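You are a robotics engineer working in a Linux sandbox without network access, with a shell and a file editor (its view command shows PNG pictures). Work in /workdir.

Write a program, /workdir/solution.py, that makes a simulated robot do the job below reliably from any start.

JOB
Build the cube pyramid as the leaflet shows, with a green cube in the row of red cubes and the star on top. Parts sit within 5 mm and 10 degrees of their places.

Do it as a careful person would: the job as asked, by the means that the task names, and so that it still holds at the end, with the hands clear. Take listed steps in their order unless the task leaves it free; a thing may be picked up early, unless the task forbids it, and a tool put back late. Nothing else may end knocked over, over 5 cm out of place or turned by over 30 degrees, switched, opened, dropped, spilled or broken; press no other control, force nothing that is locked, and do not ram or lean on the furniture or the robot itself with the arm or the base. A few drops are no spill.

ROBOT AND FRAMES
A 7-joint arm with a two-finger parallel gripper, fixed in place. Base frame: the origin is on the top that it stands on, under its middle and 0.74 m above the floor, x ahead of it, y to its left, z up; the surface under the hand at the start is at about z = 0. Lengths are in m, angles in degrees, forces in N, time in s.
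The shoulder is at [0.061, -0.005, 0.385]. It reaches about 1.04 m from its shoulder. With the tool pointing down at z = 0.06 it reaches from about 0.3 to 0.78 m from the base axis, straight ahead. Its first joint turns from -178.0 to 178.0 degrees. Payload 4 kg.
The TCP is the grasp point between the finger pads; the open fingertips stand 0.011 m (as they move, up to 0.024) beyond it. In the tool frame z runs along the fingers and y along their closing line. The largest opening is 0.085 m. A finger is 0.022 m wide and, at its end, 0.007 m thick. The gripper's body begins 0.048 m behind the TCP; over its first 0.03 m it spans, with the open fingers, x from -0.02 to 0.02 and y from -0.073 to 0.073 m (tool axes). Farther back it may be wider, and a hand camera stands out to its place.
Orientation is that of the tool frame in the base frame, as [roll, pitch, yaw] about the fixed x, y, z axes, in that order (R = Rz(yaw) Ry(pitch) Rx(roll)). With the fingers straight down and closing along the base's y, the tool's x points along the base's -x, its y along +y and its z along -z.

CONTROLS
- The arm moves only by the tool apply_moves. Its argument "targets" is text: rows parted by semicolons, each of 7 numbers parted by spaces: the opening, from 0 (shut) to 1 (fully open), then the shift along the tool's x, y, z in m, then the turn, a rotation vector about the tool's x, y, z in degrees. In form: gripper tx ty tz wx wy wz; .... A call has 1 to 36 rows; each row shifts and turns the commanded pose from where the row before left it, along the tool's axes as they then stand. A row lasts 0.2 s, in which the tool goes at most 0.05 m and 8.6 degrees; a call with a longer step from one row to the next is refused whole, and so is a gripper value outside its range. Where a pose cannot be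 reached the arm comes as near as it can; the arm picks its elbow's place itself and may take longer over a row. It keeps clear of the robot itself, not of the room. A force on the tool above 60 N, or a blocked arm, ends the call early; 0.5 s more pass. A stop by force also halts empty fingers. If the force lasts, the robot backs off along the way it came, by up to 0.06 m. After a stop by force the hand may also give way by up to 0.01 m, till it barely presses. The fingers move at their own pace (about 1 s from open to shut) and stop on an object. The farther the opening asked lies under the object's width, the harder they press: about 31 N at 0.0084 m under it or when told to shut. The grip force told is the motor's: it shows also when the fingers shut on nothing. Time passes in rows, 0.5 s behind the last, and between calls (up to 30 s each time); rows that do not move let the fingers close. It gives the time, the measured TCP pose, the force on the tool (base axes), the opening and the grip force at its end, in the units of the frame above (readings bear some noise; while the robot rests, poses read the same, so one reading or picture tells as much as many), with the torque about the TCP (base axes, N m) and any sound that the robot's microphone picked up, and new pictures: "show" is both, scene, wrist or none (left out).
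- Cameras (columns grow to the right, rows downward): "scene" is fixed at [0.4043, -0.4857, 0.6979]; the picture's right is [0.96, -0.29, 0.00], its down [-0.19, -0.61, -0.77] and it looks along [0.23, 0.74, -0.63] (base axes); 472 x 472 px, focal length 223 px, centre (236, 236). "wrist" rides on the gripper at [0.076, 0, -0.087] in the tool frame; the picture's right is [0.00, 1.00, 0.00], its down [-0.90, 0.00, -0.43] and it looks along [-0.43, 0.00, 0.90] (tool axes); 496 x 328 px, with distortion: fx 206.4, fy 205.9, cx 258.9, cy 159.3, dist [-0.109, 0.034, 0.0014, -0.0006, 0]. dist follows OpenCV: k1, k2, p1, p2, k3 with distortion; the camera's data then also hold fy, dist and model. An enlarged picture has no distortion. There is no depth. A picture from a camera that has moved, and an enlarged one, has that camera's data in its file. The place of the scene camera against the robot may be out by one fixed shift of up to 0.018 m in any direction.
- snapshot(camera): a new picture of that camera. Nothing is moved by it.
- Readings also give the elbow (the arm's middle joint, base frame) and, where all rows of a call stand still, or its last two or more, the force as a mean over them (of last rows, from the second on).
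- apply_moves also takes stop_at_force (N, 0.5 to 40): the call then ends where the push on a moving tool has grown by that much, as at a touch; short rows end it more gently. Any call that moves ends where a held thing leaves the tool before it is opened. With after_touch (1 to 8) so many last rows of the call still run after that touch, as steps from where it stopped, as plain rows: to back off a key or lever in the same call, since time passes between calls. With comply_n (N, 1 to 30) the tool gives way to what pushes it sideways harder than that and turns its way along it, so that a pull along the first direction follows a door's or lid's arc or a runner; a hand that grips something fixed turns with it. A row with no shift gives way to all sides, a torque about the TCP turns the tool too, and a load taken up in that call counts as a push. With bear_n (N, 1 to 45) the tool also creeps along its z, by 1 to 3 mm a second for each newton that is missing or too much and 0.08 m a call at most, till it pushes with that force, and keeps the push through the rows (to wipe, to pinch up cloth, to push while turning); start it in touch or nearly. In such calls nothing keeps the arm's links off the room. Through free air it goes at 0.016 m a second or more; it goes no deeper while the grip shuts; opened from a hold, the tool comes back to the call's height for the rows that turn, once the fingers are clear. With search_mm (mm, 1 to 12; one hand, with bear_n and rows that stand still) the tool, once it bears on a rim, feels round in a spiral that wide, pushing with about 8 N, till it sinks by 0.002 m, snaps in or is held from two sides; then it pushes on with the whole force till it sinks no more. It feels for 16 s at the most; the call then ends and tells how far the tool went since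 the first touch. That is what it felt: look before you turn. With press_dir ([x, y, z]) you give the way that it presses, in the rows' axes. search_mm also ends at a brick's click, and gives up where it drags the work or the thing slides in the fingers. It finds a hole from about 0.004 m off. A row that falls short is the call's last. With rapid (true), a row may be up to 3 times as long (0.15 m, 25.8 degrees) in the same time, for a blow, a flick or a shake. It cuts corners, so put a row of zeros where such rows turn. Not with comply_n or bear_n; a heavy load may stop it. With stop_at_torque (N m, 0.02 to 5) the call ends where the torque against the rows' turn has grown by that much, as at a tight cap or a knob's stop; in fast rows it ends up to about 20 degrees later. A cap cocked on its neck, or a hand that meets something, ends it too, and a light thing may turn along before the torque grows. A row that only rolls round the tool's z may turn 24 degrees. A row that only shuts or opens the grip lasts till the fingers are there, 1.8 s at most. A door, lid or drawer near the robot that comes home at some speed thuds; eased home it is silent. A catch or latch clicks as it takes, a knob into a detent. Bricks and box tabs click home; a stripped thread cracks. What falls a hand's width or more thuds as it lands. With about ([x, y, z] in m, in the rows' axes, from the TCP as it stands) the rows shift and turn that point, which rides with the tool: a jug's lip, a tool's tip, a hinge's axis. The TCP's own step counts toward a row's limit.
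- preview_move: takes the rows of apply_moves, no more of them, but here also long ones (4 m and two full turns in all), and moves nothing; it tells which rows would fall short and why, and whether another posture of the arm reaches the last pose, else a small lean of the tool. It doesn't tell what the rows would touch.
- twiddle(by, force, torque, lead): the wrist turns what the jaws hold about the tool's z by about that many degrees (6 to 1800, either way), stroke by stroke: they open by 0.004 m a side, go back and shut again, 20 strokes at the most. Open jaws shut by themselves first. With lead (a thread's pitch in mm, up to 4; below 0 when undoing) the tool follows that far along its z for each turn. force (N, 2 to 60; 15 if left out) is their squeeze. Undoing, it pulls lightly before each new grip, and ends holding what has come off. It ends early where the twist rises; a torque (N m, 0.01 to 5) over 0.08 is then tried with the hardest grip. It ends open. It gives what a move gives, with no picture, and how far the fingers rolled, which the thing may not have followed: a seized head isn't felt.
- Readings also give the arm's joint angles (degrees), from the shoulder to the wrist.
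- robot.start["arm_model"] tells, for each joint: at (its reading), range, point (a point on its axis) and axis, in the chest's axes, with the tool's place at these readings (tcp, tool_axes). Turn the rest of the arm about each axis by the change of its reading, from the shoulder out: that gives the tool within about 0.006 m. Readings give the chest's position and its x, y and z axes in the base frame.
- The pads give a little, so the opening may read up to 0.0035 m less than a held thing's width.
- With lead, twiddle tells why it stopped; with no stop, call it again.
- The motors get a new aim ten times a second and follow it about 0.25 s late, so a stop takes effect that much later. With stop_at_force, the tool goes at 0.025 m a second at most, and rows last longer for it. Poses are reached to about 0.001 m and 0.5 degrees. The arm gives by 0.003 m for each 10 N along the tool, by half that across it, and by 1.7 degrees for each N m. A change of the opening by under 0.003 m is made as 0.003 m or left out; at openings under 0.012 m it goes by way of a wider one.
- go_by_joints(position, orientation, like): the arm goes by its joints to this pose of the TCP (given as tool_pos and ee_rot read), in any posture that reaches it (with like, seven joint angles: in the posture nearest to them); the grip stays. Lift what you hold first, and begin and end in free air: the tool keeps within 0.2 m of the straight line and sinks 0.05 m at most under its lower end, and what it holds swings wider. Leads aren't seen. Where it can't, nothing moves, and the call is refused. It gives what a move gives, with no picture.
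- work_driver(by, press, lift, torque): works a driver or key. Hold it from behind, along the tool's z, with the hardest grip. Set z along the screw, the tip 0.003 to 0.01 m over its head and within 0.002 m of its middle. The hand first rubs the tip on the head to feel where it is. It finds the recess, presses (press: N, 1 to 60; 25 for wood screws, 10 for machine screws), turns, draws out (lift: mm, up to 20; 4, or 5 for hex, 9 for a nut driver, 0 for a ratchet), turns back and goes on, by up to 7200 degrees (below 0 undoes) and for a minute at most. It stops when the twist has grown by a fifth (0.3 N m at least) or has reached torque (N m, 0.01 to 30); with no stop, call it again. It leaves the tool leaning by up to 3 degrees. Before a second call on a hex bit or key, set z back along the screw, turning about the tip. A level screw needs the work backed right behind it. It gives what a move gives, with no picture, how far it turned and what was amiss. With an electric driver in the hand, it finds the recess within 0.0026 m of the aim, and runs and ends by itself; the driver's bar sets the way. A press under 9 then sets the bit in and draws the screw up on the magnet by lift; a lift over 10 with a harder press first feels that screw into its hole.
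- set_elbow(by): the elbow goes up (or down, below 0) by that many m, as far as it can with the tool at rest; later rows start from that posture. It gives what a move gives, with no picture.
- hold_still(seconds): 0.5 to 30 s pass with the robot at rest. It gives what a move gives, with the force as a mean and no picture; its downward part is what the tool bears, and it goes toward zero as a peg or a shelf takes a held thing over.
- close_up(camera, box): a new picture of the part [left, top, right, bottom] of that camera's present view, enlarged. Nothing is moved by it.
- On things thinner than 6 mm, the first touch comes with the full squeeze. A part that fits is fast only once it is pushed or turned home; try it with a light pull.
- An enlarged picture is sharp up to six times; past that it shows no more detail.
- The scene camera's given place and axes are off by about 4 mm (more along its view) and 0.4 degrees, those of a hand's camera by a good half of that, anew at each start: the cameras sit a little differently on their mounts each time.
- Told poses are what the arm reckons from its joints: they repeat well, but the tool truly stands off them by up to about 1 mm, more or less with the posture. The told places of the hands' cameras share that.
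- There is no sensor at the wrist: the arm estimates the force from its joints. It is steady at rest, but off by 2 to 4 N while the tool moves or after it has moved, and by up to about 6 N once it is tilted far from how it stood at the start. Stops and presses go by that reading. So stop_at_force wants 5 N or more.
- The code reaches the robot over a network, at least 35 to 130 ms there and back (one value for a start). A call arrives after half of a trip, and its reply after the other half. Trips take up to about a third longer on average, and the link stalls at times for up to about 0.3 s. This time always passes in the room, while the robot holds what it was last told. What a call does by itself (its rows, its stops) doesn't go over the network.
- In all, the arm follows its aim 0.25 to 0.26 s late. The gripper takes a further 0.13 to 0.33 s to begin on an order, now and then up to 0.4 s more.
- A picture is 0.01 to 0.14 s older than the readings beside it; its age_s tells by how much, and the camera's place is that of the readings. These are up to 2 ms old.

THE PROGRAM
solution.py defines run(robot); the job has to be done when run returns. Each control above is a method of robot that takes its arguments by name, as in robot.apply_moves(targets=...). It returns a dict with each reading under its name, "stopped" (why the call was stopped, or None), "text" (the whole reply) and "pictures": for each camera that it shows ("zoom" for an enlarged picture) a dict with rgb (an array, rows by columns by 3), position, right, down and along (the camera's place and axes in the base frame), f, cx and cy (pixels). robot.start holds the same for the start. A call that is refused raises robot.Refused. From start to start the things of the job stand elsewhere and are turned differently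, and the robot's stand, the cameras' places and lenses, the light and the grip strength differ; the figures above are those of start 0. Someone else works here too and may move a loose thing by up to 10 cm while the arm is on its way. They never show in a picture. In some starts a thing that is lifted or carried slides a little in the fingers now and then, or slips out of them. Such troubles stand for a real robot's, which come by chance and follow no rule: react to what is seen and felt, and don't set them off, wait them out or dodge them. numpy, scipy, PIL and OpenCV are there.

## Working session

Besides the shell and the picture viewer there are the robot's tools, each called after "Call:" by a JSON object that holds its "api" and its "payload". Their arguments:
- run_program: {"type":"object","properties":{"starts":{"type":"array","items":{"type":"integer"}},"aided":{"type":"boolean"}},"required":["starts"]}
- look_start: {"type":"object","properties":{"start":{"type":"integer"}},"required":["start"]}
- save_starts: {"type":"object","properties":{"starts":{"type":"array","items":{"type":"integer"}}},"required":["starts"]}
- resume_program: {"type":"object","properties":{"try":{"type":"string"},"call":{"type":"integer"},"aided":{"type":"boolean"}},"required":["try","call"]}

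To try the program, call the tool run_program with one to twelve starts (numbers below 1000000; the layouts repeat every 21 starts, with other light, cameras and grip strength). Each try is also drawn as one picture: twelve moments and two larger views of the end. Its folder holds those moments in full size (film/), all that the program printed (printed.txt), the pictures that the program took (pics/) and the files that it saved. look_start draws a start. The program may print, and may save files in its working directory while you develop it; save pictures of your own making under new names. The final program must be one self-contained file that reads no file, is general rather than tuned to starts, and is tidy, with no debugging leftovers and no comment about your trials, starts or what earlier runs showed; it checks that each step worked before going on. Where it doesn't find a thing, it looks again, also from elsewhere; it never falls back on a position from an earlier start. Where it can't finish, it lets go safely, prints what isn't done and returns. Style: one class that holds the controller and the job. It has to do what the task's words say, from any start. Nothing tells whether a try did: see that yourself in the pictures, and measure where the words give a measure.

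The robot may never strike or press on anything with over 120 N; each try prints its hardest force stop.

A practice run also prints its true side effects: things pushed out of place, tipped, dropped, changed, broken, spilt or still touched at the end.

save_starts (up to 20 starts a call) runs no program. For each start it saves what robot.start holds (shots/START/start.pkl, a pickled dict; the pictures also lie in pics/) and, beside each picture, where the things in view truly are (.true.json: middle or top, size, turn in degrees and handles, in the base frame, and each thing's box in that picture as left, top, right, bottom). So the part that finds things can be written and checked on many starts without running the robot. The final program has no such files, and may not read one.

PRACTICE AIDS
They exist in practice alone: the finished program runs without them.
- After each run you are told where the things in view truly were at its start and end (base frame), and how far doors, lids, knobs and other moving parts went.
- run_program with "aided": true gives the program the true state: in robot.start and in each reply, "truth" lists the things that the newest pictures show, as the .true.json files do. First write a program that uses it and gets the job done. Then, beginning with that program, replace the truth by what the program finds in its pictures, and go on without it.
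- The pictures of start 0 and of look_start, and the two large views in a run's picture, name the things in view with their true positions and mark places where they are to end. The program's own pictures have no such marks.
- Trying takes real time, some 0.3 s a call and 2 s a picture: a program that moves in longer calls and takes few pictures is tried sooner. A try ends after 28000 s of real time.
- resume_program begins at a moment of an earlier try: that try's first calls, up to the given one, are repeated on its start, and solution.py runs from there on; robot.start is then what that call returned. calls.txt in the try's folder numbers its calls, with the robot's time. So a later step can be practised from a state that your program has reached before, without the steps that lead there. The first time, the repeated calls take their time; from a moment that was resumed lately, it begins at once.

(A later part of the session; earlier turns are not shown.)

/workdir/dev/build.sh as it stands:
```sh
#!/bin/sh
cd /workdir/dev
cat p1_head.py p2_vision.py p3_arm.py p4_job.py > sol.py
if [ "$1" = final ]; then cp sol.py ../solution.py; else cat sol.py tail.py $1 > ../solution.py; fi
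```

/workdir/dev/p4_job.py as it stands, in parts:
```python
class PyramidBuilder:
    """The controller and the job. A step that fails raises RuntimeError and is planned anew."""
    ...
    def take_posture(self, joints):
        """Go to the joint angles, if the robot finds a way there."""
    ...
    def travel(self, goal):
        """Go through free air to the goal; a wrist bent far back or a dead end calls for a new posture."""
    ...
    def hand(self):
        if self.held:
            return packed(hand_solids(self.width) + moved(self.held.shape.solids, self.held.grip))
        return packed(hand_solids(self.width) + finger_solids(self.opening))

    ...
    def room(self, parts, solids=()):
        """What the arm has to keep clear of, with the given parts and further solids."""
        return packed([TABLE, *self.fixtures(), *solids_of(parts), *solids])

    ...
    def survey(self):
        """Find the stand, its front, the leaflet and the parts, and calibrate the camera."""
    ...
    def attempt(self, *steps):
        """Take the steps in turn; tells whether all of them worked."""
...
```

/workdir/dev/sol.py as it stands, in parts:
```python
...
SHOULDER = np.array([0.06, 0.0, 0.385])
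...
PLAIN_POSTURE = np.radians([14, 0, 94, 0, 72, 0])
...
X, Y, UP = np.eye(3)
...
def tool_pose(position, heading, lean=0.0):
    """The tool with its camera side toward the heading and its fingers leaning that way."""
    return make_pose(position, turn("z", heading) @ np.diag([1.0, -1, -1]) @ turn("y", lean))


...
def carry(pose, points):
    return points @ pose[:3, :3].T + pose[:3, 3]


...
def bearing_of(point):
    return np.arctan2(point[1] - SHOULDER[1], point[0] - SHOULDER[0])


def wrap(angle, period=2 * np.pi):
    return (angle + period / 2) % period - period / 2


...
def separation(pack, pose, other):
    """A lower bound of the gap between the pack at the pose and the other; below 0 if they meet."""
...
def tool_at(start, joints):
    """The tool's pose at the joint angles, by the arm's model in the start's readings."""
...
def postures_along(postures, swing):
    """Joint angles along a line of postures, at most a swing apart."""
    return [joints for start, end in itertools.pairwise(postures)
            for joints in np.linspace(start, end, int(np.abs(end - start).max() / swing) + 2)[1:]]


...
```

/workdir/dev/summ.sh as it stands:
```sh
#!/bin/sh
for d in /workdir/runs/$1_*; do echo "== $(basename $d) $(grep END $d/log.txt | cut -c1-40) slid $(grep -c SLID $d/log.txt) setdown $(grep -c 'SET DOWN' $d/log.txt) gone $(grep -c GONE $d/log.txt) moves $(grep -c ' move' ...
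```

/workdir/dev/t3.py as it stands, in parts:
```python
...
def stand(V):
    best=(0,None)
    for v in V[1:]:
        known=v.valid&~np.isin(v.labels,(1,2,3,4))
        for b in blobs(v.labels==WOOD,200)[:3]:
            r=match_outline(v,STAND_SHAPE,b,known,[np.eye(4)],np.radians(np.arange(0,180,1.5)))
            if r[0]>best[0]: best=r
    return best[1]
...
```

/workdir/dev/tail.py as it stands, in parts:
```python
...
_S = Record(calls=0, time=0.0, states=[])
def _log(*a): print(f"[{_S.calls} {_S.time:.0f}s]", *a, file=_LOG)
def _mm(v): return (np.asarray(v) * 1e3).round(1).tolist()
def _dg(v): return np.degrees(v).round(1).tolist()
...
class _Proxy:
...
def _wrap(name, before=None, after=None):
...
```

```bash
cd /workdir/dev; cat >> tail.py <<'EOF'
_wrap("take_posture", None, lambda s, o, t, j: _log("  hop", _dg(j), "->", _dg(s.joints), _mm(s.tool[:3, 3])))
EOF
cat > probe2.py <<'EOF'


def run(robot):
    b=PyramidBuilder(_Proxy(robot)); _S.m0=b.mount
    b.survey()
    rng=np.random.default_rng(int(robot.start['tool_pos'][0]*1e4))
    bear=bearing_of(b.stand[:3,3]); done=0
    while done<7:
        q=np.radians(rng.uniform([-60,-5,-100,25,-170,-112,-170],[60,85,100,140,170,-20,170])); q[0]+=bear
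        T=tool_at(robot.start,q); r=np.linalg.norm(T[:2,3]-SHOULDER[:2])
        if not(0.34<T[2,3]<0.42 and T[2,2]<-0.5 and abs(T[2,1])<0.1 and 0.33<r<0.7 and abs(wrap(bearing_of(T[:3,3])-bear))<0.3): continue
        line=[b.joints,np.r_[bear,PLAIN_POSTURE],np.array([bear,0,0,2.1,q[4],0,q[6]]),q]
        if not all(separation(b.hand(),tool_at(robot.start,j),b.room(b.parts))>0.03 for j in postures_along(line,.1)): continue
        done+=1
        _log("TEST",_dg(q))
        for j in postures_along(line,1.2): b.take_posture(j)
        _log("AT",_dg(b.joints)); t=_S.time
        ok=b.attempt(lambda:b.travel(tool_pose(carry(b.stand,0.2*UP),bear)))
        _log("RESULT",ok,_dg(b.joints),round(_S.time-t))
EOF
./build.sh probe2.py
```

```text
(no output)
```

Call:
{"api": "run_program", "payload": {"starts": [13,19]}}

```text
start 13: the program ran to its end; ended at 283 s after 110 calls; force stops 0; side effects: none; picture: runs/029_start13/film.png
truly, at the start (base frame, m): cube middle [0.656, 0.571, 0.018], turned 28.0 degrees; cube middle [0.701, 0.346, 0.018], turned -41.0 degrees; cube middle [0.212, 0.03, 0.018], turned -174.0 degrees; cube middle [0.544, 0.197, 0.018], turned 77.0 degrees; cube middle [0.32, 0.44, 0.018], turned -31.0 degrees; cube middle [0.374, 0.512, 0.018], turned 123.0 degrees; cube middle [0.131, 0.28, 0.018], turned -80.0 degrees; cube middle [0.614, 0.326, 0.018], turned -51.0 degrees; cube middle [0.341, 0.166, 0.018], turned -14.0 degrees; cube middle [0.379, -0.099, 0.018], turned 15.0 degrees; cube middle [0.518, 0.294, 0.018], turned -127.0 degrees; cube middle [0.505, 0.505, 0.018], turned 175.0 degrees; cube middle [0.313, 0.238, 0.018], turned -166.0 degrees; cube middle [0.833, 0.589, 0.018], turned -26.0 degrees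; cube middle [0.633, 0.413, 0.018], turned 72.0 degrees; star topper middle [0.374, 0.36, 0.032], turned 168.0 degrees
truly, at the end (base frame, m): cube middle [0.656, 0.571, 0.018], turned 28.0 degrees; cube middle [0.701, 0.346, 0.018], turned -41.0 degrees; cube middle [0.212, 0.03, 0.018], turned -174.0 degrees; cube middle [0.544, 0.197, 0.018], turned 77.0 degrees; cube middle [0.32, 0.44, 0.018], turned -31.0 degrees; cube middle [0.374, 0.512, 0.018], turned 123.0 degrees; cube middle [0.131, 0.28, 0.018], turned -80.0 degrees; cube middle [0.614, 0.326, 0.018], turned -51.0 degrees; cube middle [0.341, 0.166, 0.018], turned -14.0 degrees; cube middle [0.379, -0.099, 0.018], turned 15.0 degrees; cube middle [0.518, 0.294, 0.018], turned -127.0 degrees; cube middle [0.505, 0.505, 0.018], turned 175.0 degrees; cube middle [0.313, 0.238, 0.018], turned -166.0 degrees; cube middle [0.833, 0.589, 0.018], turned -26.0 degrees; cube middle [0.633, 0.413, 0.018], turned 72.0 degrees; star topper middle [0.374, 0.36, 0.032], turned 168.0 degrees

start 19: the program ran to its end; ended at 276 s after 111 calls; force stops 0; side effects: none; picture: runs/029_start19/film.png
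truly, at the start (base frame, m): cube middle [0.236, -0.282, 0.018], turned -173.0 degrees; cube middle [0.139, -0.339, 0.018], turned -73.0 degrees; cube middle [0.256, -0.619, 0.018], turned 77.0 degrees; cube middle [0.22, -0.211, 0.018], turned -10.0 degrees; cube middle [0.275, -0.438, 0.018], turned 47.0 degrees; cube middle [0.353, -0.21, 0.018], turned 87.0 degrees; cube middle [0.14, -0.555, 0.018], turned -4.0 degrees; cube middle [0.353, -0.469, 0.018], turned 42.0 degrees; cube middle [0.222, -0.738, 0.018], turned -161.0 degrees; cube middle [0.309, -0.719, 0.018], turned 162.0 degrees; cube middle [0.266, -0.058, 0.018], turned 82.0 degrees; cube middle [0.28, -0.126, 0.018], turned 165.0 degrees; cube middle [0.307, -0.545, 0.018], turned -76.0 degrees; cube middle [0.093, -0.198, 0.018], turned -35.0 degrees; cube middle [0.109, -0.49, 0.018], turned 7.0 degrees; star topper middle [0.316, -0.368, 0.032], turned -180.0 degrees
truly, at the end (base frame, m): cube middle [0.236, -0.282, 0.018], turned -173.0 degrees; cube middle [0.139, -0.339, 0.018], turned -73.0 degrees; cube middle [0.256, -0.619, 0.018], turned 77.0 degrees; cube middle [0.22, -0.211, 0.018], turned -10.0 degrees; cube middle [0.275, -0.438, 0.018], turned 47.0 degrees; cube middle [0.353, -0.21, 0.018], turned 87.0 degrees; cube middle [0.14, -0.555, 0.018], turned -4.0 degrees; cube middle [0.353, -0.469, 0.018], turned 42.0 degrees; cube middle [0.222, -0.738, 0.018], turned -161.0 degrees; cube middle [0.309, -0.719, 0.018], turned 162.0 degrees; cube middle [0.266, -0.058, 0.018], turned 82.0 degrees; cube middle [0.28, -0.126, 0.018], turned 165.0 degrees; cube middle [0.307, -0.545, 0.018], turned -76.0 degrees; cube middle [0.093, -0.198, 0.018], turned -35.0 degrees; cube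 middle [0.109, -0.49, 0.018], turned 7.0 degrees; star topper middle [0.316, -0.368, 0.032], turned -180.0 degrees
```

```bash
cd /workdir/runs; grep -hE "TEST|AT |RESULT|TROUBLE|STOPPED" 029_*/log.txt | cut -c1-120; grep -A16 -m1 "TEST" 029_start13/log.txt | cut -c1-170; python3 - <<'EOF'
import re,glob,numpy as np
E=[]
for f in glob.glob('/workdir/runs/029_*/log.txt'):
    for l in open(f):
        if ' hop ' in l:
            a,b,c=[np.array(eval(x)) for x in re.findall(r'\[[-\d., ]+\]',l)]
            E.append(np.abs(a-b).max())
print(len(E),np.sort(E)[-10:])
EOF
```

```text
[21 32s] TEST [71.5, 59.7, 45.3, 30.8, 163.3, -107.7, 53.5]
[28 60s] AT [71.6, 59.9, 45.9, 30.5, 162.7, -108.2, 53.7]
[36 81s] RESULT True [37.5, 38.4, -1.0, 92.3, 0.6, 49.1, -0.5] 21
[36 81s] TEST [72.6, 33.3, 16.2, 80.1, -150.6, -74.1, 80.3]
[42 98s] AT [69.7, 33.1, 11.1, 79.9, -147.9, -75.2, 78.3]
[50 116s] RESULT True [37.8, 38.6, -0.8, 92.1, 0.7, 49.4, -0.4] 19
[50 116s] TEST [50.9, 7.1, 12.7, 105.0, 156.5, -49.5, 41.3]
[55 132s] AT [45.9, 7.2, 7.1, 105.0, 157.3, -48.9, 40.7]
[62 149s] RESULT True [37.6, 38.5, -0.8, 92.2, 0.3, 49.2, -0.3] 17
[62 149s] TEST [6.4, 32.9, -95.4, 117.7, -111.2, -75.3, 81.5]
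[67 164s] AT [6.4, 30.6, -93.4, 117.8, -112.4, -72.7, 82.2]
[74 180s] RESULT True [38.5, 38.5, 0.1, 92.1, 0.4, 49.5, -0.4] 16
[74 180s] TEST [-11.0, 16.0, -62.8, 102.8, -166.8, -63.7, -137.2]
[79 196s] AT [-10.2, 15.8, -61.9, 102.6, -167.0, -63.8, -137.2]
[86 215s] RESULT True [38.0, 38.6, -0.5, 92.0, 0.6, 49.4, -0.4] 18
[86 215s] TEST [-7.2, -2.4, -30.2, 115.1, 161.6, -58.4, 77.7]
[91 231s] AT [-3.1, -2.6, -26.4, 115.2, 161.6, -58.3, 77.4]
[98 249s] RESULT True [37.5, 38.7, -1.0, 91.8, 0.8, 49.7, -0.4] 18
[98 249s] TEST [94.1, 6.2, 27.9, 111.8, -159.0, -61.9, -85.6]
[103 265s] AT [88.1, 6.1, 21.1, 111.5, -158.4, -62.4, -86.5]
[110 283s] RESULT True [38.4, 38.7, 0.2, 91.7, -0.1, 49.8, 0.3] 18
[21 32s] TEST [-69.7, 14.9, 26.1, 122.0, 65.8, -28.4, -57.6]
[26 50s] AT [-69.9, 14.9, 25.9, 122.0, 65.8, -28.5, -57.5]
[32 60s] RESULT True [-69.9, 31.8, 2.3, 106.1, -2.3, 42.2, 2.6] 11
[32 60s] TEST [-60.3, 41.0, 59.6, 80.4, 141.6, -108.8, -2.4]
[38 79s] AT [-60.8, 40.5, 58.1, 80.5, 142.2, -108.2, -2.9]
[46 98s] RESULT True [-70.9, 31.9, 0.6, 105.8, -0.5, 42.2, 0.6] 19
[46 98s] TEST [-64.3, 7.4, 30.8, 107.1, 139.8, -64.8, -81.8]
[51 114s] AT [-65.2, 7.3, 29.9, 107.3, 139.6, -64.6, -81.4]
[58 130s] RESULT True [-70.7, 31.8, 1.1, 106.0, -1.2, 42.4, 1.6] 16
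[58 130s] TEST [-42.0, 43.9, 63.9, 80.4, 162.8, -98.2, -130.6]
[64 149s] AT [-41.0, 44.7, 66.1, 80.7, 161.9, -98.4, -129.5]
[72 169s] RESULT True [-69.7, 31.9, 2.2, 105.6, -1.5, 42.7, 1.6] 20
[72 169s] TEST [-35.2, 25.6, 84.1, 108.4, 135.0, -95.6, -30.6]
[77 186s] AT [-35.5, 23.7, 81.8, 108.5, 135.9, -93.7, -32.3]
[84 204s] RESULT True [-70.0, 31.8, 1.8, 105.9, -1.3, 42.4, 1.2] 18
[84 204s] TEST [-21.5, 6.4, 70.7, 109.0, 167.2, -62.5, 29.6]
[90 222s] AT [-23.6, 5.4, 67.5, 109.2, 168.4, -62.0, 28.3]
[97 240s] RESULT True [-69.5, 31.8, 2.5, 106.0, -1.6, 42.1, 1.3] 18
[97 240s] TEST [-67.1, 33.5, 24.8, 69.3, 151.2, -83.0, 105.5]
[103 257s] AT [-66.7, 33.4, 25.4, 69.5, 150.9, -82.9, 105.6]
[111 276s] RESULT True [-69.7, 31.8, 2.4, 106.1, -2.4, 42.0, 2.1] 19
[21 32s] TEST [71.5, 59.7, 45.3, 30.8, 163.3, -107.7, 53.5]
[22 39s]   hop [15.9, 40.3, -33.5, 85.8, 21.6, 72.4, 43.3] -> [15.9, 40.2, -33.4, 86.0, 21.5, 72.0, 43.3] [430.4, 255.8, 254.9]
[23 42s]   hop [38.4, 14.0, 0.0, 94.0, 0.0, 72.0, 0.0] -> [37.3, 14.0, -1.7, 94.1, 0.6, 71.8, -0.7] [373.1, 250.2, 386.4]
[24 46s]   hop [38.4, 9.3, 0.0, 102.8, 54.4, 48.0, 17.8] -> [39.4, 9.4, 1.0, 102.6, 53.8, 48.1, 18.4] [567.4, 166.5, 479.4]
[25 49s]   hop [38.4, 4.7, 0.0, 111.5, 108.9, 24.0, 35.7] -> [39.1, 4.6, 0.7, 111.8, 110.0, 24.0, 34.5] [593.5, 272.8, 576.8]
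[26 52s]   hop [38.4, 0.0, 0.0, 120.3, 163.3, 0.0, 53.5] -> [35.7, 0.1, -2.9, 120.3, 159.5, 0.0, 57.1] [480.4, 336.0, 489.8]
[27 56s]   hop [55.0, 29.9, 22.6, 75.6, 163.3, -53.9, 53.5] -> [55.1, 30.0, 22.7, 75.3, 163.4, -54.2, 53.2] [529.9, 423.9, 390.8]
[28 60s]   hop [71.5, 59.7, 45.3, 30.8, 163.3, -107.7, 53.5] -> [71.6, 59.9, 45.9, 30.5, 162.7, -108.2, 53.7] [423.0, 471.7, 343.9]
[28 60s] AT [71.6, 59.9, 45.9, 30.5, 162.7, -108.2, 53.7]
[28 60s] UNWIND [71.6, 59.9, 45.9, 30.5, 162.7, -108.2, 53.7]
[29 61s]  move 2  [423.2, 471.7, 379.8] [-80.1, 23.1] err [0.2, 0.0, -0.2] j [69, 61, 50, 21, 158, -116, 54] e 587 w 85.1 f [1.9, 0.4, -1.3]
[30 64s]   hop [53.8, 30.3, 25.0, 73.0, 158.4, -58.0, 54.1] -> [54.5, 30.6, 26.2, 72.7, 157.8, -58.7, 54.4] [534.7, 418.9, 401.7]
[31 68s]   hop [38.4, 0.0, 0.0, 125.0, 158.4, 0.0, 54.1] -> [44.7, -0.2, 6.4, 125.0, 151.9, -0.5, 60.7] [459.0, 318.4, 447.3]
[32 71s]   hop [38.4, 4.7, 0.0, 114.7, 105.6, 24.0, 36.1] -> [44.8, 4.5, 7.0, 114.8, 105.7, 23.1, 36.1] [582.3, 261.2, 540.6]
[33 74s]   hop [38.4, 9.3, 0.0, 104.3, 52.8, 48.0, 18.0] -> [39.3, 9.5, 0.8, 104.3, 53.0, 48.1, 17.7] [556.9, 162.6, 462.8]
[34 78s]   hop [38.4, 14.0, 0.0, 94.0, 0.0, 72.0, 0.0] -> [36.0, 14.2, -3.5, 93.8, 1.2, 72.0, -1.1] [373.3, 251.0, 386.2]
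[34 78s]   unwound [36.0, 14.2, -3.5, 93.8, 1.2, 72.0, -1.1] time: 77.9 tool_pos: [0.3733, 0.251, 0.3862] ee_rot: [179.7, 0.0, 38.7] contact_force: [-0.3, -1.1, 0.1] ft_t
137 [12.  13.4 13.8 13.9 14.1 14.1 17.3 19.9 21.  31.5]
```

```bash
cd /workdir/dev; ./build.sh; python3 lint.py | head -3
```

```text
unused method __init__
unused fn run
1656 lines; >120: [] >110: 20
```

Call:
{"api": "run_program", "payload": {"starts": [55,76,83,97,104,74,81,75,77,79,68,82]}}

```text
start 55: the program ran to its end; ended at 547 s after 372 calls; force stops 0; side effects: none; picture: runs/030_start55/film.png
truly, at the start (base frame, m): cube middle [0.656, 0.571, 0.018], turned 28.0 degrees; cube middle [0.701, 0.346, 0.018], turned -41.0 degrees; cube middle [0.212, 0.03, 0.018], turned -174.0 degrees; cube middle [0.544, 0.197, 0.018], turned 77.0 degrees; cube middle [0.32, 0.439, 0.018], turned -31.0 degrees; cube middle [0.374, 0.512, 0.018], turned 123.0 degrees; cube middle [0.131, 0.28, 0.018], turned -80.0 degrees; cube middle [0.614, 0.326, 0.018], turned -51.0 degrees; cube middle [0.341, 0.166, 0.018], turned -14.0 degrees; cube middle [0.379, -0.099, 0.018], turned 15.0 degrees; cube middle [0.518, 0.294, 0.018], turned -127.0 degrees; cube middle [0.505, 0.504, 0.018], turned 175.0 degrees; cube middle [0.314, 0.238, 0.018], turned -166.0 degrees; cube middle [0.833, 0.589, 0.018], turned -26.0 degrees; cube middle [0.633, 0.413, 0.018], turned 72.0 degrees; star topper middle [0.374, 0.36, 0.032], turned 168.0 degrees
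truly, at the end (base frame, m): cube middle [0.466, 0.325, 0.162], turned 45.0 degrees; cube middle [0.425, 0.284, 0.054], turned -45.0 degrees; cube middle [0.44, 0.298, 0.162], turned -135.0 degrees; cube middle [0.505, 0.364, 0.054], turned 135.0 degrees; cube middle [0.4, 0.259, 0.054], turned -45.0 degrees; cube middle [0.453, 0.312, 0.126], turned 135.0 degrees; cube middle [0.466, 0.325, 0.09], turned -135.0 degrees; cube middle [0.44, 0.299, 0.09], turned -45.0 degrees; cube middle [0.413, 0.272, 0.09], turned 45.0 degrees; cube middle [0.453, 0.311, 0.198], turned 45.0 degrees; cube middle [0.453, 0.312, 0.054], turned -45.0 degrees; cube middle [0.427, 0.285, 0.126], turned 135.0 degrees; cube middle [0.48, 0.339, 0.054], turned -135.0 degrees; cube middle [0.492, 0.351, 0.09], turned -45.0 degrees; cube middle [0.48, 0.339, 0.126], turned 45.0 degrees; star topper middle [0.453, 0.311, 0.239], turned 45.0 degrees
The pyramid stands, with the star on top.

start 76: the program ran to its end; ended at 516 s after 371 calls; force stops 0; side effects: none; picture: runs/030_start76/film.png
truly, at the start (base frame, m): cube middle [0.656, 0.571, 0.018], turned 28.0 degrees; cube middle [0.701, 0.346, 0.018], turned -41.0 degrees; cube middle [0.212, 0.03, 0.018], turned -174.0 degrees; cube middle [0.544, 0.197, 0.018], turned 77.0 degrees; cube middle [0.32, 0.439, 0.018], turned -31.0 degrees; cube middle [0.374, 0.512, 0.018], turned 123.0 degrees; cube middle [0.131, 0.28, 0.018], turned -80.0 degrees; cube middle [0.614, 0.326, 0.018], turned -51.0 degrees; cube middle [0.341, 0.166, 0.018], turned -14.0 degrees; cube middle [0.379, -0.099, 0.018], turned 15.0 degrees; cube middle [0.518, 0.294, 0.018], turned -127.0 degrees; cube middle [0.505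, 0.504, 0.018], turned 175.0 degrees; cube middle [0.314, 0.238, 0.018], turned -166.0 degrees; cube middle [0.833, 0.589, 0.018], turned -26.0 degrees; cube middle [0.633, 0.413, 0.018], turned 72.0 degrees; star topper middle [0.374, 0.36, 0.032], turned 168.0 degrees
truly, at the end (base frame, m): cube middle [0.466, 0.325, 0.162], turned 46.0 degrees; cube middle [0.425, 0.285, 0.054], turned -45.0 degrees; cube middle [0.439, 0.298, 0.162], turned -135.0 degrees; cube middle [0.505, 0.364, 0.054], turned 135.0 degrees; cube middle [0.4, 0.259, 0.054], turned -45.0 degrees; cube middle [0.453, 0.311, 0.126], turned 135.0 degrees; cube middle [0.465, 0.325, 0.09], turned -135.0 degrees; cube middle [0.438, 0.297, 0.09], turned -45.0 degrees; cube middle [0.413, 0.271, 0.09], turned -45.0 degrees; cube middle [0.452, 0.311, 0.198], turned 45.0 degrees; cube middle [0.453, 0.312, 0.054], turned -45.0 degrees; cube middle [0.426, 0.285, 0.126], turned 135.0 degrees; cube middle [0.48, 0.338, 0.054], turned -135.0 degrees; cube middle [0.492, 0.351, 0.09], turned -45.0 degrees; cube middle [0.479, 0.338, 0.126], turned 45.0 degrees; star topper middle [0.453, 0.311, 0.239], turned 45.0 degrees
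The pyramid stands, with the star on top.

start 83: the program ran to its end; ended at 560 s after 400 calls; force stops 0; side effects: none; picture: runs/030_start83/film.png
truly, at the start (base frame, m): cube middle [0.757, 0.324, 0.018], turned -48.0 degrees; cube middle [0.663, 0.294, 0.018], turned 105.0 degrees; cube middle [0.417, 0.15, 0.018], turned -167.0 degrees; cube middle [0.444, 0.272, 0.018], turned -113.0 degrees; cube middle [0.676, 0.123, 0.018], turned -113.0 degrees; cube middle [0.873, 0.216, 0.018], turned -38.0 degrees; cube middle [0.444, 0.069, 0.018], turned 149.0 degrees; cube middle [0.677, 0.213, 0.018], turned -52.0 degrees; cube middle [0.212, -0.053, 0.018], turned 92.0 degrees; cube middle [0.492, 0.012, 0.018], turned 84.0 degrees; cube middle [0.795, 0.394, 0.018], turned 85.0 degrees; cube middle [0.604, 0.261, 0.018], turned 70.0 degrees; cube middle [0.375, -0.16, 0.018], turned 60.0 degrees; cube middle [0.574, 0.066, 0.018], turned -59.0 degrees; cube middle [0.565, 0.329, 0.018], turned 28.0 degrees; star topper middle [0.428, -0.116, 0.032], turned 56.0 degrees
truly, at the end (base frame, m): cube middle [0.497, 0.144, 0.054], turned -45.0 degrees; cube middle [0.47, 0.118, 0.054], turned 135.0 degrees; cube middle [0.524, 0.17, 0.054], turned 135.0 degrees; cube middle [0.575, 0.222, 0.054], turned -135.0 degrees; cube middle [0.55, 0.196, 0.054], turned -45.0 degrees; cube middle [0.51, 0.157, 0.162], turned 45.0 degrees; cube middle [0.537, 0.183, 0.09], turned 135.0 degrees; cube middle [0.484, 0.131, 0.09], turned -45.0 degrees; cube middle [0.523, 0.17, 0.198], turned 135.0 degrees; cube middle [0.55, 0.197, 0.126], turned 135.0 degrees; cube middle [0.511, 0.157, 0.09], turned 135.0 degrees; cube middle [0.497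, 0.144, 0.126], turned 45.0 degrees; cube middle [0.537, 0.183, 0.162], turned 135.0 degrees; cube middle [0.563, 0.21, 0.09], turned -45.0 degrees; cube middle [0.524, 0.171, 0.126], turned 45.0 degrees; star topper middle [0.523, 0.17, 0.239], turned 45.0 degrees
The pyramid stands, with the star on top.

start 97: the program ran to its end; ended at 537 s after 383 calls; force stops 0; side effects: none; picture: runs/030_start97/film.png
truly, at the start (base frame, m): cube middle [0.656, 0.571, 0.018], turned 28.0 degrees; cube middle [0.701, 0.346, 0.018], turned -41.0 degrees; cube middle [0.212, 0.03, 0.018], turned -174.0 degrees; cube middle [0.544, 0.197, 0.018], turned 77.0 degrees; cube middle [0.32, 0.44, 0.018], turned -31.0 degrees; cube middle [0.374, 0.512, 0.018], turned 123.0 degrees; cube middle [0.131, 0.28, 0.018], turned -80.0 degrees; cube middle [0.614, 0.326, 0.018], turned -51.0 degrees; cube middle [0.341, 0.166, 0.018], turned -14.0 degrees; cube middle [0.379, -0.099, 0.018], turned 15.0 degrees; cube middle [0.518, 0.294, 0.018], turned -127.0 degrees; cube middle [0.505, 0.505, 0.018], turned 175.0 degrees; cube middle [0.313, 0.238, 0.018], turned -166.0 degrees; cube middle [0.833, 0.589, 0.018], turned -26.0 degrees; cube middle [0.633, 0.413, 0.018], turned 72.0 degrees; star topper middle [0.374, 0.36, 0.032], turned 168.0 degrees
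truly, at the end (base frame, m): cube middle [0.467, 0.325, 0.162], turned 45.0 degrees; cube middle [0.425, 0.285, 0.054], turned -45.0 degrees; cube middle [0.439, 0.298, 0.162], turned -135.0 degrees; cube middle [0.505, 0.364, 0.054], turned 135.0 degrees; cube middle [0.399, 0.259, 0.054], turned -45.0 degrees; cube middle [0.452, 0.312, 0.126], turned 135.0 degrees; cube middle [0.465, 0.325, 0.09], turned -135.0 degrees; cube middle [0.439, 0.298, 0.09], turned -45.0 degrees; cube middle [0.413, 0.271, 0.09], turned 45.0 degrees; cube middle [0.452, 0.31, 0.198], turned 45.0 degrees; cube middle [0.452, 0.312, 0.054], turned -45.0 degrees; cube middle [0.426, 0.285, 0.126], turned 135.0 degrees; cube middle [0.48, 0.338, 0.054], turned -135.0 degrees; cube middle [0.492, 0.352, 0.09], turned -45.0 degrees; cube middle [0.479, 0.339, 0.126], turned 45.0 degrees; star topper middle [0.452, 0.31, 0.239], turned 45.0 degrees
The pyramid stands, with the star on top.

start 104: the program ran to its end; ended at 530 s after 374 calls; force stops 0; side effects: none; picture: runs/030_start104/film.png
truly, at the start (base frame, m): cube middle [0.757, 0.324, 0.018], turned -48.0 degrees; cube middle [0.663, 0.294, 0.018], turned 105.0 degrees; cube middle [0.417, 0.15, 0.018], turned -167.0 degrees; cube middle [0.444, 0.272, 0.018], turned -113.0 degrees; cube middle [0.676, 0.123, 0.018], turned -113.0 degrees; cube middle [0.873, 0.216, 0.018], turned -38.0 degrees; cube middle [0.444, 0.069, 0.018], turned 149.0 degrees; cube middle [0.677, 0.213, 0.018], turned -52.0 degrees; cube middle [0.212, -0.053, 0.018], turned 92.0 degrees; cube middle [0.492, 0.012, 0.018], turned 84.0 degrees; cube middle [0.795, 0.394, 0.018], turned 85.0 degrees; cube middle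 [0.604, 0.261, 0.018], turned 70.0 degrees; cube middle [0.375, -0.16, 0.018], turned 60.0 degrees; cube middle [0.574, 0.066, 0.018], turned -59.0 degrees; cube middle [0.565, 0.329, 0.018], turned 28.0 degrees; star topper middle [0.428, -0.116, 0.032], turned 56.0 degrees
truly, at the end (base frame, m): cube middle [0.497, 0.144, 0.054], turned -45.0 degrees; cube middle [0.471, 0.118, 0.054], turned 135.0 degrees; cube middle [0.523, 0.17, 0.054], turned 135.0 degrees; cube middle [0.576, 0.223, 0.054], turned -135.0 degrees; cube middle [0.55, 0.197, 0.054], turned -45.0 degrees; cube middle [0.523, 0.17, 0.126], turned 45.0 degrees; cube middle [0.537, 0.183, 0.09], turned 135.0 degrees; cube middle [0.51, 0.157, 0.09], turned -45.0 degrees; cube middle [0.523, 0.17, 0.198], turned 135.0 degrees; cube middle [0.483, 0.13, 0.09], turned 135.0 degrees; cube middle [0.51, 0.157, 0.162], turned 135.0 degrees; cube middle [0.497, 0.143, 0.126], turned 45.0 degrees; cube middle [0.537, 0.183, 0.162], turned 135.0 degrees; cube middle [0.563, 0.21, 0.09], turned -45.0 degrees; cube middle [0.55, 0.197, 0.126], turned 45.0 degrees; star topper middle [0.523, 0.171, 0.239], turned 45.0 degrees
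The pyramid stands, with the star on top.

start 74: the program ran to its end; ended at 513 s after 364 calls; force stops 0; side effects: none; picture: runs/030_start74/film.png
truly, at the start (base frame, m): cube middle [0.781, 0.351, 0.018], turned 144.0 degrees; cube middle [0.729, 0.26, 0.018], turned 23.0 degrees; cube middle [0.473, -0.194, 0.018], turned 146.0 degrees; cube middle [0.511, 0.32, 0.018], turned 71.0 degrees; cube middle [0.269, -0.045, 0.018], turned -46.0 degrees; cube middle [0.879, 0.267, 0.018], turned -175.0 degrees; cube middle [0.373, 0.237, 0.018], turned 94.0 degrees; cube middle [0.599, 0.039, 0.018], turned -162.0 degrees; cube middle [0.448, 0.057, 0.018], turned -109.0 degrees; cube middle [0.451, 0.27, 0.018], turned -20.0 degrees; cube middle [0.649, 0.1, 0.018], turned 156.0 degrees; cube middle [0.714, 0.17, 0.018], turned -78.0 degrees; cube middle [0.325, -0.173, 0.018], turned -163.0 degrees; cube middle [0.604, 0.309, 0.018], turned 22.0 degrees; cube middle [0.6, 0.136, 0.018], turned -120.0 degrees; star topper middle [0.355, 0.091, 0.032], turned 11.0 degrees
truly, at the end (base frame, m): cube middle [0.471, 0.117, 0.054], turned 135.0 degrees; cube middle [0.551, 0.197, 0.054], turned 45.0 degrees; cube middle [0.523, 0.17, 0.198], turned -135.0 degrees; cube middle [0.576, 0.223, 0.054], turned 45.0 degrees; cube middle [0.496, 0.144, 0.054], turned 44.0 degrees; cube middle [0.51, 0.157, 0.162], turned -135.0 degrees; cube middle [0.536, 0.183, 0.09], turned 135.0 degrees; cube middle [0.55, 0.197, 0.126], turned -135.0 degrees; cube middle [0.511, 0.157, 0.09], turned -135.0 degrees; cube middle [0.563, 0.21, 0.09], turned -46.0 degrees; cube middle [0.484, 0.131, 0.09], turned -136.0 degrees; cube middle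 [0.497, 0.144, 0.126], turned -46.0 degrees; cube middle [0.538, 0.184, 0.162], turned -45.0 degrees; cube middle [0.523, 0.171, 0.126], turned 45.0 degrees; cube middle [0.524, 0.171, 0.054], turned -45.0 degrees; star topper middle [0.523, 0.169, 0.239], turned 44.0 degrees
The pyramid stands, with the star on top.

start 81: the program ran to its end; ended at 500 s after 371 calls; force stops 0; side effects: none; picture: runs/030_start81/film.png
truly, at the start (base frame, m): cube middle [0.405, 0.315, 0.018], turned 50.0 degrees; cube middle [0.315, 0.13, 0.018], turned -123.0 degrees; cube middle [0.774, 0.342, 0.018], turned -112.0 degrees; cube middle [0.492, 0.335, 0.018], turned 164.0 degrees; cube middle [0.717, 0.151, 0.018], turned -115.0 degrees; cube middle [0.555, 0.403, 0.018], turned 79.0 degrees; cube middle [0.769, 0.264, 0.018], turned 175.0 degrees; cube middle [0.249, 0.253, 0.018], turned -167.0 degrees; cube middle [0.864, 0.168, 0.018], turned -121.0 degrees; cube middle [0.638, 0.199, 0.018], turned 177.0 degrees; cube middle [0.155, 0.32, 0.018], turned -49.0 degrees; cube middle [0.389, 0.241, 0.018], turned -96.0 degrees; cube middle [0.68, 0.324, 0.018], turned -90.0 degrees; cube middle [0.299, 0.398, 0.018], turned 139.0 degrees; cube middle [0.511, 0.131, 0.018], turned 157.0 degrees; star topper middle [0.579, 0.325, 0.032], turned 22.0 degrees
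truly, at the end (base frame, m): cube middle [0.472, 0.25, 0.054], turned 90.0 degrees; cube middle [0.491, 0.25, 0.162], turned 180.0 degrees; cube middle [0.529, 0.25, 0.162], turned 179.0 degrees; cube middle [0.436, 0.25, 0.054], turned 90.0 degrees; cube middle [0.548, 0.25, 0.054], turned -90.0 degrees; cube middle [0.529, 0.25, 0.09], turned 0.0 degrees; cube middle [0.492, 0.25, 0.09], turned 180.0 degrees; cube middle [0.51, 0.25, 0.126], turned 180.0 degrees; cube middle [0.566, 0.25, 0.09], turned -90.0 degrees; cube middle [0.454, 0.25, 0.09], turned 180.0 degrees; cube middle [0.51, 0.251, 0.198], turned -90.0 degrees; cube middle [0.548, 0.25, 0.126], turned 90.0 degrees; cube middle [0.584, 0.25, 0.054], turned -90.0 degrees; cube middle [0.473, 0.25, 0.126], turned 90.0 degrees; cube middle [0.51, 0.25, 0.054], turned -180.0 degrees; star topper middle [0.51, 0.251, 0.239], turned 0.0 degrees
The pyramid stands, with the star on top.

start 75: the program ran to its end; ended at 528 s after 379 calls; force stops 0; side effects: none; picture: runs/030_start75/film.png
truly, at the start (base frame, m): cube middle [0.146, 0.284, 0.018], turned 106.0 degrees; cube middle [0.228, 0.31, 0.018], turned 2.0 degrees; cube middle [0.829, 0.347, 0.018], turned 168.0 degrees; cube middle [0.362, 0.091, 0.018], turned -7.0 degrees; cube middle [0.845, 0.272, 0.018], turned -122.0 degrees; cube middle [0.384, 0.154, 0.018], turned -140.0 degrees; cube middle [0.572, 0.387, 0.018], turned 40.0 degrees; cube middle [0.186, 0.215, 0.018], turned -168.0 degrees; cube middle [0.759, 0.269, 0.018], turned 10.0 degrees; cube middle [0.685, 0.102, 0.018], turned 70.0 degrees; cube middle [0.067, 0.371, 0.018], turned -18.0 degrees; cube middle [0.402, 0.384, 0.018],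 turned 114.0 degrees; cube middle [0.594, 0.139, 0.018], turned 0.0 degrees; cube middle [0.468, 0.353, 0.018], turned -139.0 degrees; cube middle [0.514, 0.083, 0.018], turned -80.0 degrees; star topper middle [0.647, 0.271, 0.032], turned -55.0 degrees
truly, at the end (base frame, m): cube middle [0.442, 0.25, 0.162], turned 0.0 degrees; cube middle [0.498, 0.25, 0.054], turned -90.0 degrees; cube middle [0.517, 0.251, 0.09], turned -180.0 degrees; cube middle [0.422, 0.249, 0.054], turned -90.0 degrees; cube middle [0.534, 0.25, 0.054], turned -180.0 degrees; cube middle [0.404, 0.25, 0.09], turned 180.0 degrees; cube middle [0.441, 0.25, 0.09], turned 0.0 degrees; cube middle [0.46, 0.251, 0.126], turned -179.0 degrees; cube middle [0.479, 0.25, 0.162], turned 0.0 degrees; cube middle [0.423, 0.25, 0.126], turned 91.0 degrees; cube middle [0.46, 0.25, 0.198], turned -90.0 degrees; cube middle [0.498, 0.25, 0.126], turned 91.0 degrees; cube middle [0.386, 0.25, 0.054], turned -90.0 degrees; cube middle [0.46, 0.25, 0.054], turned -179.0 degrees; cube middle [0.48, 0.25, 0.09], turned -90.0 degrees; star topper middle [0.46, 0.25, 0.239], turned 1.0 degrees
The pyramid stands, with the star on top.

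start 77: the program ran to its end; ended at 503 s after 370 calls; force stops 0; side effects: none; picture: runs/030_start77/film.png
truly, at the start (base frame, m): cube middle [0.332, 0.092, 0.018], turned 16.0 degrees; cube middle [0.185, -0.034, 0.018], turned -96.0 degrees; cube middle [0.822, 0.054, 0.018], turned -153.0 degrees; cube middle [0.397, 0.117, 0.018], turned 160.0 degrees; cube middle [0.394, 0.007, 0.018], turned -141.0 degrees; cube middle [0.486, 0.155, 0.018], turned -84.0 degrees; cube middle [0.639, 0.102, 0.018], turned -88.0 degrees; cube middle [0.263, 0.191, 0.018], turned 65.0 degrees; cube middle [0.566, 0.137, 0.018], turned -137.0 degrees; cube middle [0.713, -0.049, 0.018], turned -113.0 degrees; cube middle [0.487, -0.056, 0.018], turned 4.0 degrees; cube middle [0.47, -0.123, 0.018], turned 76.0 degrees; cube middle [0.567, -0.104, 0.018], turned 179.0 degrees; cube middle [0.602, 0.003, 0.018], turned -151.0 degrees; cube middle [0.334, -0.111, 0.018], turned 163.0 degrees; star topper middle [0.884, -0.039, 0.032], turned -116.0 degrees
truly, at the end (base frame, m): cube middle [0.491, 0.05, 0.162], turned 0.0 degrees; cube middle [0.435, 0.05, 0.054], turned -90.0 degrees; cube middle [0.511, 0.049, 0.198], turned -180.0 degrees; cube middle [0.584, 0.05, 0.054], turned -180.0 degrees; cube middle [0.472, 0.05, 0.054], turned -180.0 degrees; cube middle [0.529, 0.049, 0.09], turned -90.0 degrees; cube middle [0.491, 0.05, 0.09], turned -90.0 degrees; cube middle [0.529, 0.05, 0.162], turned 0.0 degrees; cube middle [0.51, 0.05, 0.054], turned -180.0 degrees; cube middle [0.473, 0.05, 0.126], turned -90.0 degrees; cube middle [0.566, 0.05, 0.09], turned 0.0 degrees; cube middle [0.548, 0.05, 0.126], turned 90.0 degrees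; cube middle [0.548, 0.05, 0.054], turned -180.0 degrees; cube middle [0.454, 0.05, 0.09], turned -89.0 degrees; cube middle [0.509, 0.049, 0.126], turned -180.0 degrees; star topper middle [0.51, 0.049, 0.239], turned 1.0 degrees
The pyramid stands, with the star on top.

start 79: the program ran to its end; ended at 471 s after 340 calls; force stops 0; side effects: none; picture: runs/030_start79/film.png
truly, at the start (base frame, m): cube middle [0.191, 0.207, 0.018], turned 157.0 degrees; cube middle [0.264, -0.13, 0.018], turned 125.0 degrees; cube middle [0.478, -0.067, 0.018], turned 158.0 degrees; cube middle [0.28, -0.407, 0.018], turned 179.0 degrees; cube middle [0.51, -0.436, 0.018], turned -117.0 degrees; cube middle [0.271, 0.125, 0.018], turned -84.0 degrees; cube middle [0.44, -0.121, 0.018], turned 156.0 degrees; cube middle [0.535, -0.196, 0.018], turned -11.0 degrees; cube middle [0.358, -0.307, 0.018], turned -41.0 degrees; cube middle [0.588, -0.356, 0.018], turned 125.0 degrees; cube middle [0.34, 0.007, 0.018], turned 72.0 degrees; cube middle [0.342, -0.224, 0.018], turned 110.0 degrees; cube middle [0.603, -0.259, 0.018], turned 85.0 degrees; cube middle [0.409, -0.379, 0.018], turned 60.0 degrees; cube middle [0.245, -0.049, 0.018], turned 7.0 degrees; star topper middle [0.692, -0.276, 0.032], turned -133.0 degrees
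truly, at the end (base frame, m): cube middle [0.383, -0.17, 0.162], turned 45.0 degrees; cube middle [0.343, -0.132, 0.054], turned 135.0 degrees; cube middle [0.411, -0.197, 0.09], turned 135.0 degrees; cube middle [0.449, -0.236, 0.054], turned -135.0 degrees; cube middle [0.423, -0.211, 0.054], turned -134.0 degrees; cube middle [0.396, -0.184, 0.198], turned -135.0 degrees; cube middle [0.383, -0.171, 0.09], turned 45.0 degrees; cube middle [0.357, -0.144, 0.09], turned -45.0 degrees; cube middle [0.396, -0.184, 0.054], turned -45.0 degrees; cube middle [0.41, -0.197, 0.162], turned 135.0 degrees; cube middle [0.37, -0.157, 0.126], turned 45.0 degrees; cube middle [0.423, -0.21, 0.126], turned -135.0 degrees; cube middle [0.37, -0.157, 0.054], turned 45.0 degrees; cube middle [0.436, -0.223, 0.09], turned 45.0 degrees; cube middle [0.397, -0.183, 0.126], turned -45.0 degrees; star topper middle [0.396, -0.184, 0.239], turned 136.0 degrees
The pyramid stands, with the star on top.

start 68: the program ran to its end; ended at 564 s after 389 calls; force stops 0; side effects: none; picture: runs/030_start68/film.png
truly, at the start (base frame, m): cube middle [0.04, 0.47, 0.018], turned 112.0 degrees; cube middle [0.198, 0.313, 0.018], turned 75.0 degrees; cube middle [0.659, 0.444, 0.018], turned -168.0 degrees; cube middle [0.592, 0.262, 0.018], turned 77.0 degrees; cube middle [0.788, 0.137, 0.018], turned -58.0 degrees; cube middle [-0.041, 0.418, 0.018], turned -148.0 degrees; cube middle [0.79, 0.383, 0.018], turned -119.0 degrees; cube middle [0.501, 0.269, 0.018], turned -146.0 degrees; cube middle [0.555, 0.055, 0.018], turned -114.0 degrees; cube middle [0.423, 0.381, 0.018], turned 114.0 degrees; cube middle [0.33, 0.364, 0.018], turned 3.0 degrees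; cube middle [0.013, 0.241, 0.018], turned -97.0 degrees; cube middle [0.615, 0.125, 0.018], turned -144.0 degrees; cube middle [0.107, 0.362, 0.018], turned -68.0 degrees; cube middle [0.299, 0.179, 0.018], turned -13.0 degrees; star topper middle [0.412, 0.155, 0.032], turned -103.0 degrees
truly, at the end (base frame, m): cube middle [0.398, 0.25, 0.054], turned 0.0 degrees; cube middle [0.286, 0.25, 0.054], turned 0.0 degrees; cube middle [0.379, 0.25, 0.162], turned -180.0 degrees; cube middle [0.323, 0.249, 0.054], turned 90.0 degrees; cube middle [0.342, 0.249, 0.162], turned -90.0 degrees; cube middle [0.36, 0.25, 0.198], turned 90.0 degrees; cube middle [0.342, 0.25, 0.09], turned 180.0 degrees; cube middle [0.304, 0.25, 0.09], turned -179.0 degrees; cube middle [0.361, 0.249, 0.126], turned -90.0 degrees; cube middle [0.379, 0.249, 0.09], turned 90.0 degrees; cube middle [0.361, 0.25, 0.054], turned -90.0 degrees; cube middle [0.399, 0.249, 0.126], turned -180.0 degrees; cube middle [0.434, 0.25, 0.054], turned -180.0 degrees; cube middle [0.322, 0.25, 0.126], turned -180.0 degrees; cube middle [0.417, 0.249, 0.09], turned -90.0 degrees; star topper middle [0.36, 0.25, 0.239], turned 0.0 degrees
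The pyramid stands, with the star on top.

start 82: the program ran to its end; ended at 484 s after 340 calls; force stops 0; side effects: none; picture: runs/030_start82/film.png
truly, at the start (base frame, m): cube middle [0.236, -0.282, 0.018], turned -173.0 degrees; cube middle [0.139, -0.339, 0.018], turned -73.0 degrees; cube middle [0.256, -0.619, 0.018], turned 77.0 degrees; cube middle [0.22, -0.211, 0.018], turned -10.0 degrees; cube middle [0.275, -0.438, 0.018], turned 47.0 degrees; cube middle [0.353, -0.21, 0.018], turned 87.0 degrees; cube middle [0.14, -0.555, 0.018], turned -4.0 degrees; cube middle [0.353, -0.469, 0.018], turned 42.0 degrees; cube middle [0.222, -0.738, 0.018], turned -161.0 degrees; cube middle [0.309, -0.719, 0.018], turned 162.0 degrees; cube middle [0.266, -0.058, 0.018], turned 82.0 degrees; cube middle [0.28, -0.126, 0.018], turned 165.0 degrees; cube middle [0.307, -0.545, 0.018], turned -76.0 degrees; cube middle [0.093, -0.198, 0.018], turned -35.0 degrees; cube middle [0.109, -0.49, 0.018], turned 7.0 degrees; star topper middle [0.316, -0.368, 0.032], turned -180.0 degrees
truly, at the end (base frame, m): cube middle [0.199, -0.484, 0.054], turned -180.0 degrees; cube middle [0.2, -0.372, 0.054], turned 0.0 degrees; cube middle [0.2, -0.428, 0.09], turned 90.0 degrees; cube middle [0.2, -0.392, 0.162], turned -90.0 degrees; cube middle [0.199, -0.336, 0.054], turned 0.0 degrees; cube middle [0.201, -0.373, 0.126], turned 0.0 degrees; cube middle [0.201, -0.391, 0.09], turned 0.0 degrees; cube middle [0.2, -0.354, 0.09], turned 0.0 degrees; cube middle [0.2, -0.429, 0.162], turned 180.0 degrees; cube middle [0.2, -0.41, 0.126], turned -180.0 degrees; cube middle [0.2, -0.41, 0.198], turned 0.0 degrees; cube middle [0.201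, -0.449, 0.126], turned 90.0 degrees; cube middle [0.2, -0.448, 0.054], turned -90.0 degrees; cube middle [0.201, -0.467, 0.09], turned 0.0 degrees; cube middle [0.201, -0.41, 0.054], turned -1.0 degrees; star topper middle [0.2, -0.41, 0.239], turned 90.0 degrees
The pyramid stands, with the star on top.
```

```bash
cd /workdir && ./summ.sh 030 | head -120; cat dev/build.sh
```

```text
#!/bin/sh
cd /workdir/dev
cat p1_head.py p2_vision.py p3_arm.py p4_job.py > sol.py
if [ "$1" = final ]; then cp sol.py ../solution.py; else cat sol.py tail.py $1 > ../solution.py; fibash: ./summ.sh: No such file or directory
```

```bash
cd /workdir && ls; ls dev; ls runs | tail -15; wc -l dev/p*.py
```

```text
dev
pics
runs
shots
solution.py
start0
a.png
b.png
ba.py
ba2.py
ba3.py
ba4.py
ba5.py
build.sh
c1.py
chaos.py
col.py
dev
dist.py
ed1.py
ed10.py
ed11.py
ed12.py
ed2.py
ed3.py
ed4.py
ed5.py
ed6.py
ed7.py
ed8.py
ed9.py
edl.py
exp1.py
giveup.py
leaf.npy
leafT.npy
lib.py
lint.py
m_scene_0.png
m_scene_12.png
m_scene_18.png
m_scene_6.png
m_wrist_0.png
m_wrist_18.png
m_wrist_9.png
meas.py
mkres.py
mont.py
o4.txt
o41.txt
old
p1_head.py
p2_vision.py
p3_arm.py
p4_job.py
probe.py
probe2.py
resume.py
rp.py
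runs
sheet.py
shots
sol.py
summ.sh
t1.py
t10.py
t11.py
t12.py
t2.py
t20.py
t21.py
t22.py
t23.py
t24.py
t25.py
t26.py
t27.py
t28.py
t3.py
t30.py
t31.py
t32.py
t33.py
t34.py
t35.py
t36.py
t4.py
t40.pkl
t40.py
t41.py
t42.py
t43.py
t44.py
t45.py
t46.py
t47.py
t5.py
t50.py
t51.py
t52.py
t53.py
t54.py
t6.py
t7.py
t8.py
t9.py
tail.py
vw.py
x0.npy
028_start70
029_start13
029_start19
030_start104
030_start55
030_start68
030_start74
030_start75
030_start76
030_start77
030_start79
030_start81
030_start82
030_start83
030_start97
  448 dev/p1_head.py
  202 dev/p2_vision.py
  226 dev/p3_arm.py
  779 dev/p4_job.py
   27 dev/probe.py
   19 dev/probe2.py
 1701 total
```

```bash
cd /workdir && cat dev/summ.sh; dev/summ.sh 030 | cut -c1-200 | head -150
```

```text
#!/bin/sh
for d in /workdir/runs/$1_*; do echo "== $(basename $d) $(grep END $d/log.txt | cut -c1-40) slid $(grep -c SLID $d/log.txt) setdown $(grep -c 'SET DOWN' $d/log.txt) gone $(grep -c GONE $d/log.txt) moves $(grep -c ' move' $d/log.txt)"; grep -E "TROUBLE|PREVIEW|NOT SEEN|CHAOS|UNWIND|SHOVE" $d/log.txt | grep -v "slipped out" | cut -c1-110 | head -${2:-8}; done
== 030_start104 [374 530s] END real 719 cpu 34 slid 2 setdown 2 gone 1 moves 235
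== 030_start55 [372 547s] END real 707 cpu 38 slid 0 setdown 1 gone 0 moves 237
[37 64s] UNWIND [11.0, 72.6, -62.8, 128.1, -41.5, -62.2, 72.6]
== 030_start68 [389 564s] END real 766 cpu 29 slid 0 setdown 3 gone 1 moves 250
== 030_start74 [364 512s] END real 664 cpu 29 slid 3 setdown 1 gone 0 moves 235
== 030_start75 [379 528s] END real 659 cpu 25 slid 0 setdown 2 gone 0 moves 245
== 030_start76 [371 516s] END real 694 cpu 32 slid 0 setdown 1 gone 0 moves 238
[37 62s] UNWIND [12.7, 68.5, -58.0, 129.1, -39.1, -58.3, 66.5]
== 030_start77 [370 503s] END real 642 cpu 34 slid 2 setdown 1 gone 0 moves 236
== 030_start79 [340 471s] END real 598 cpu 25 slid 1 setdown 0 gone 0 moves 219
== 030_start81 [371 500s] END real 662 cpu 26 slid 5 setdown 2 gone 0 moves 238
== 030_start82 [340 484s] END real 619 cpu 33 slid 2 setdown 0 gone 0 moves 219
== 030_start83 [400 560s] END real 726 cpu 38 slid 5 setdown 3 gone 1 moves 255
== 030_start97 [383 537s] END real 740 cpu 43 slid 0 setdown 1 gone 0 moves 247
[37 62s] UNWIND [7.2, 83.5, -74.2, 128.6, -43.4, -73.3, 84.3]
```

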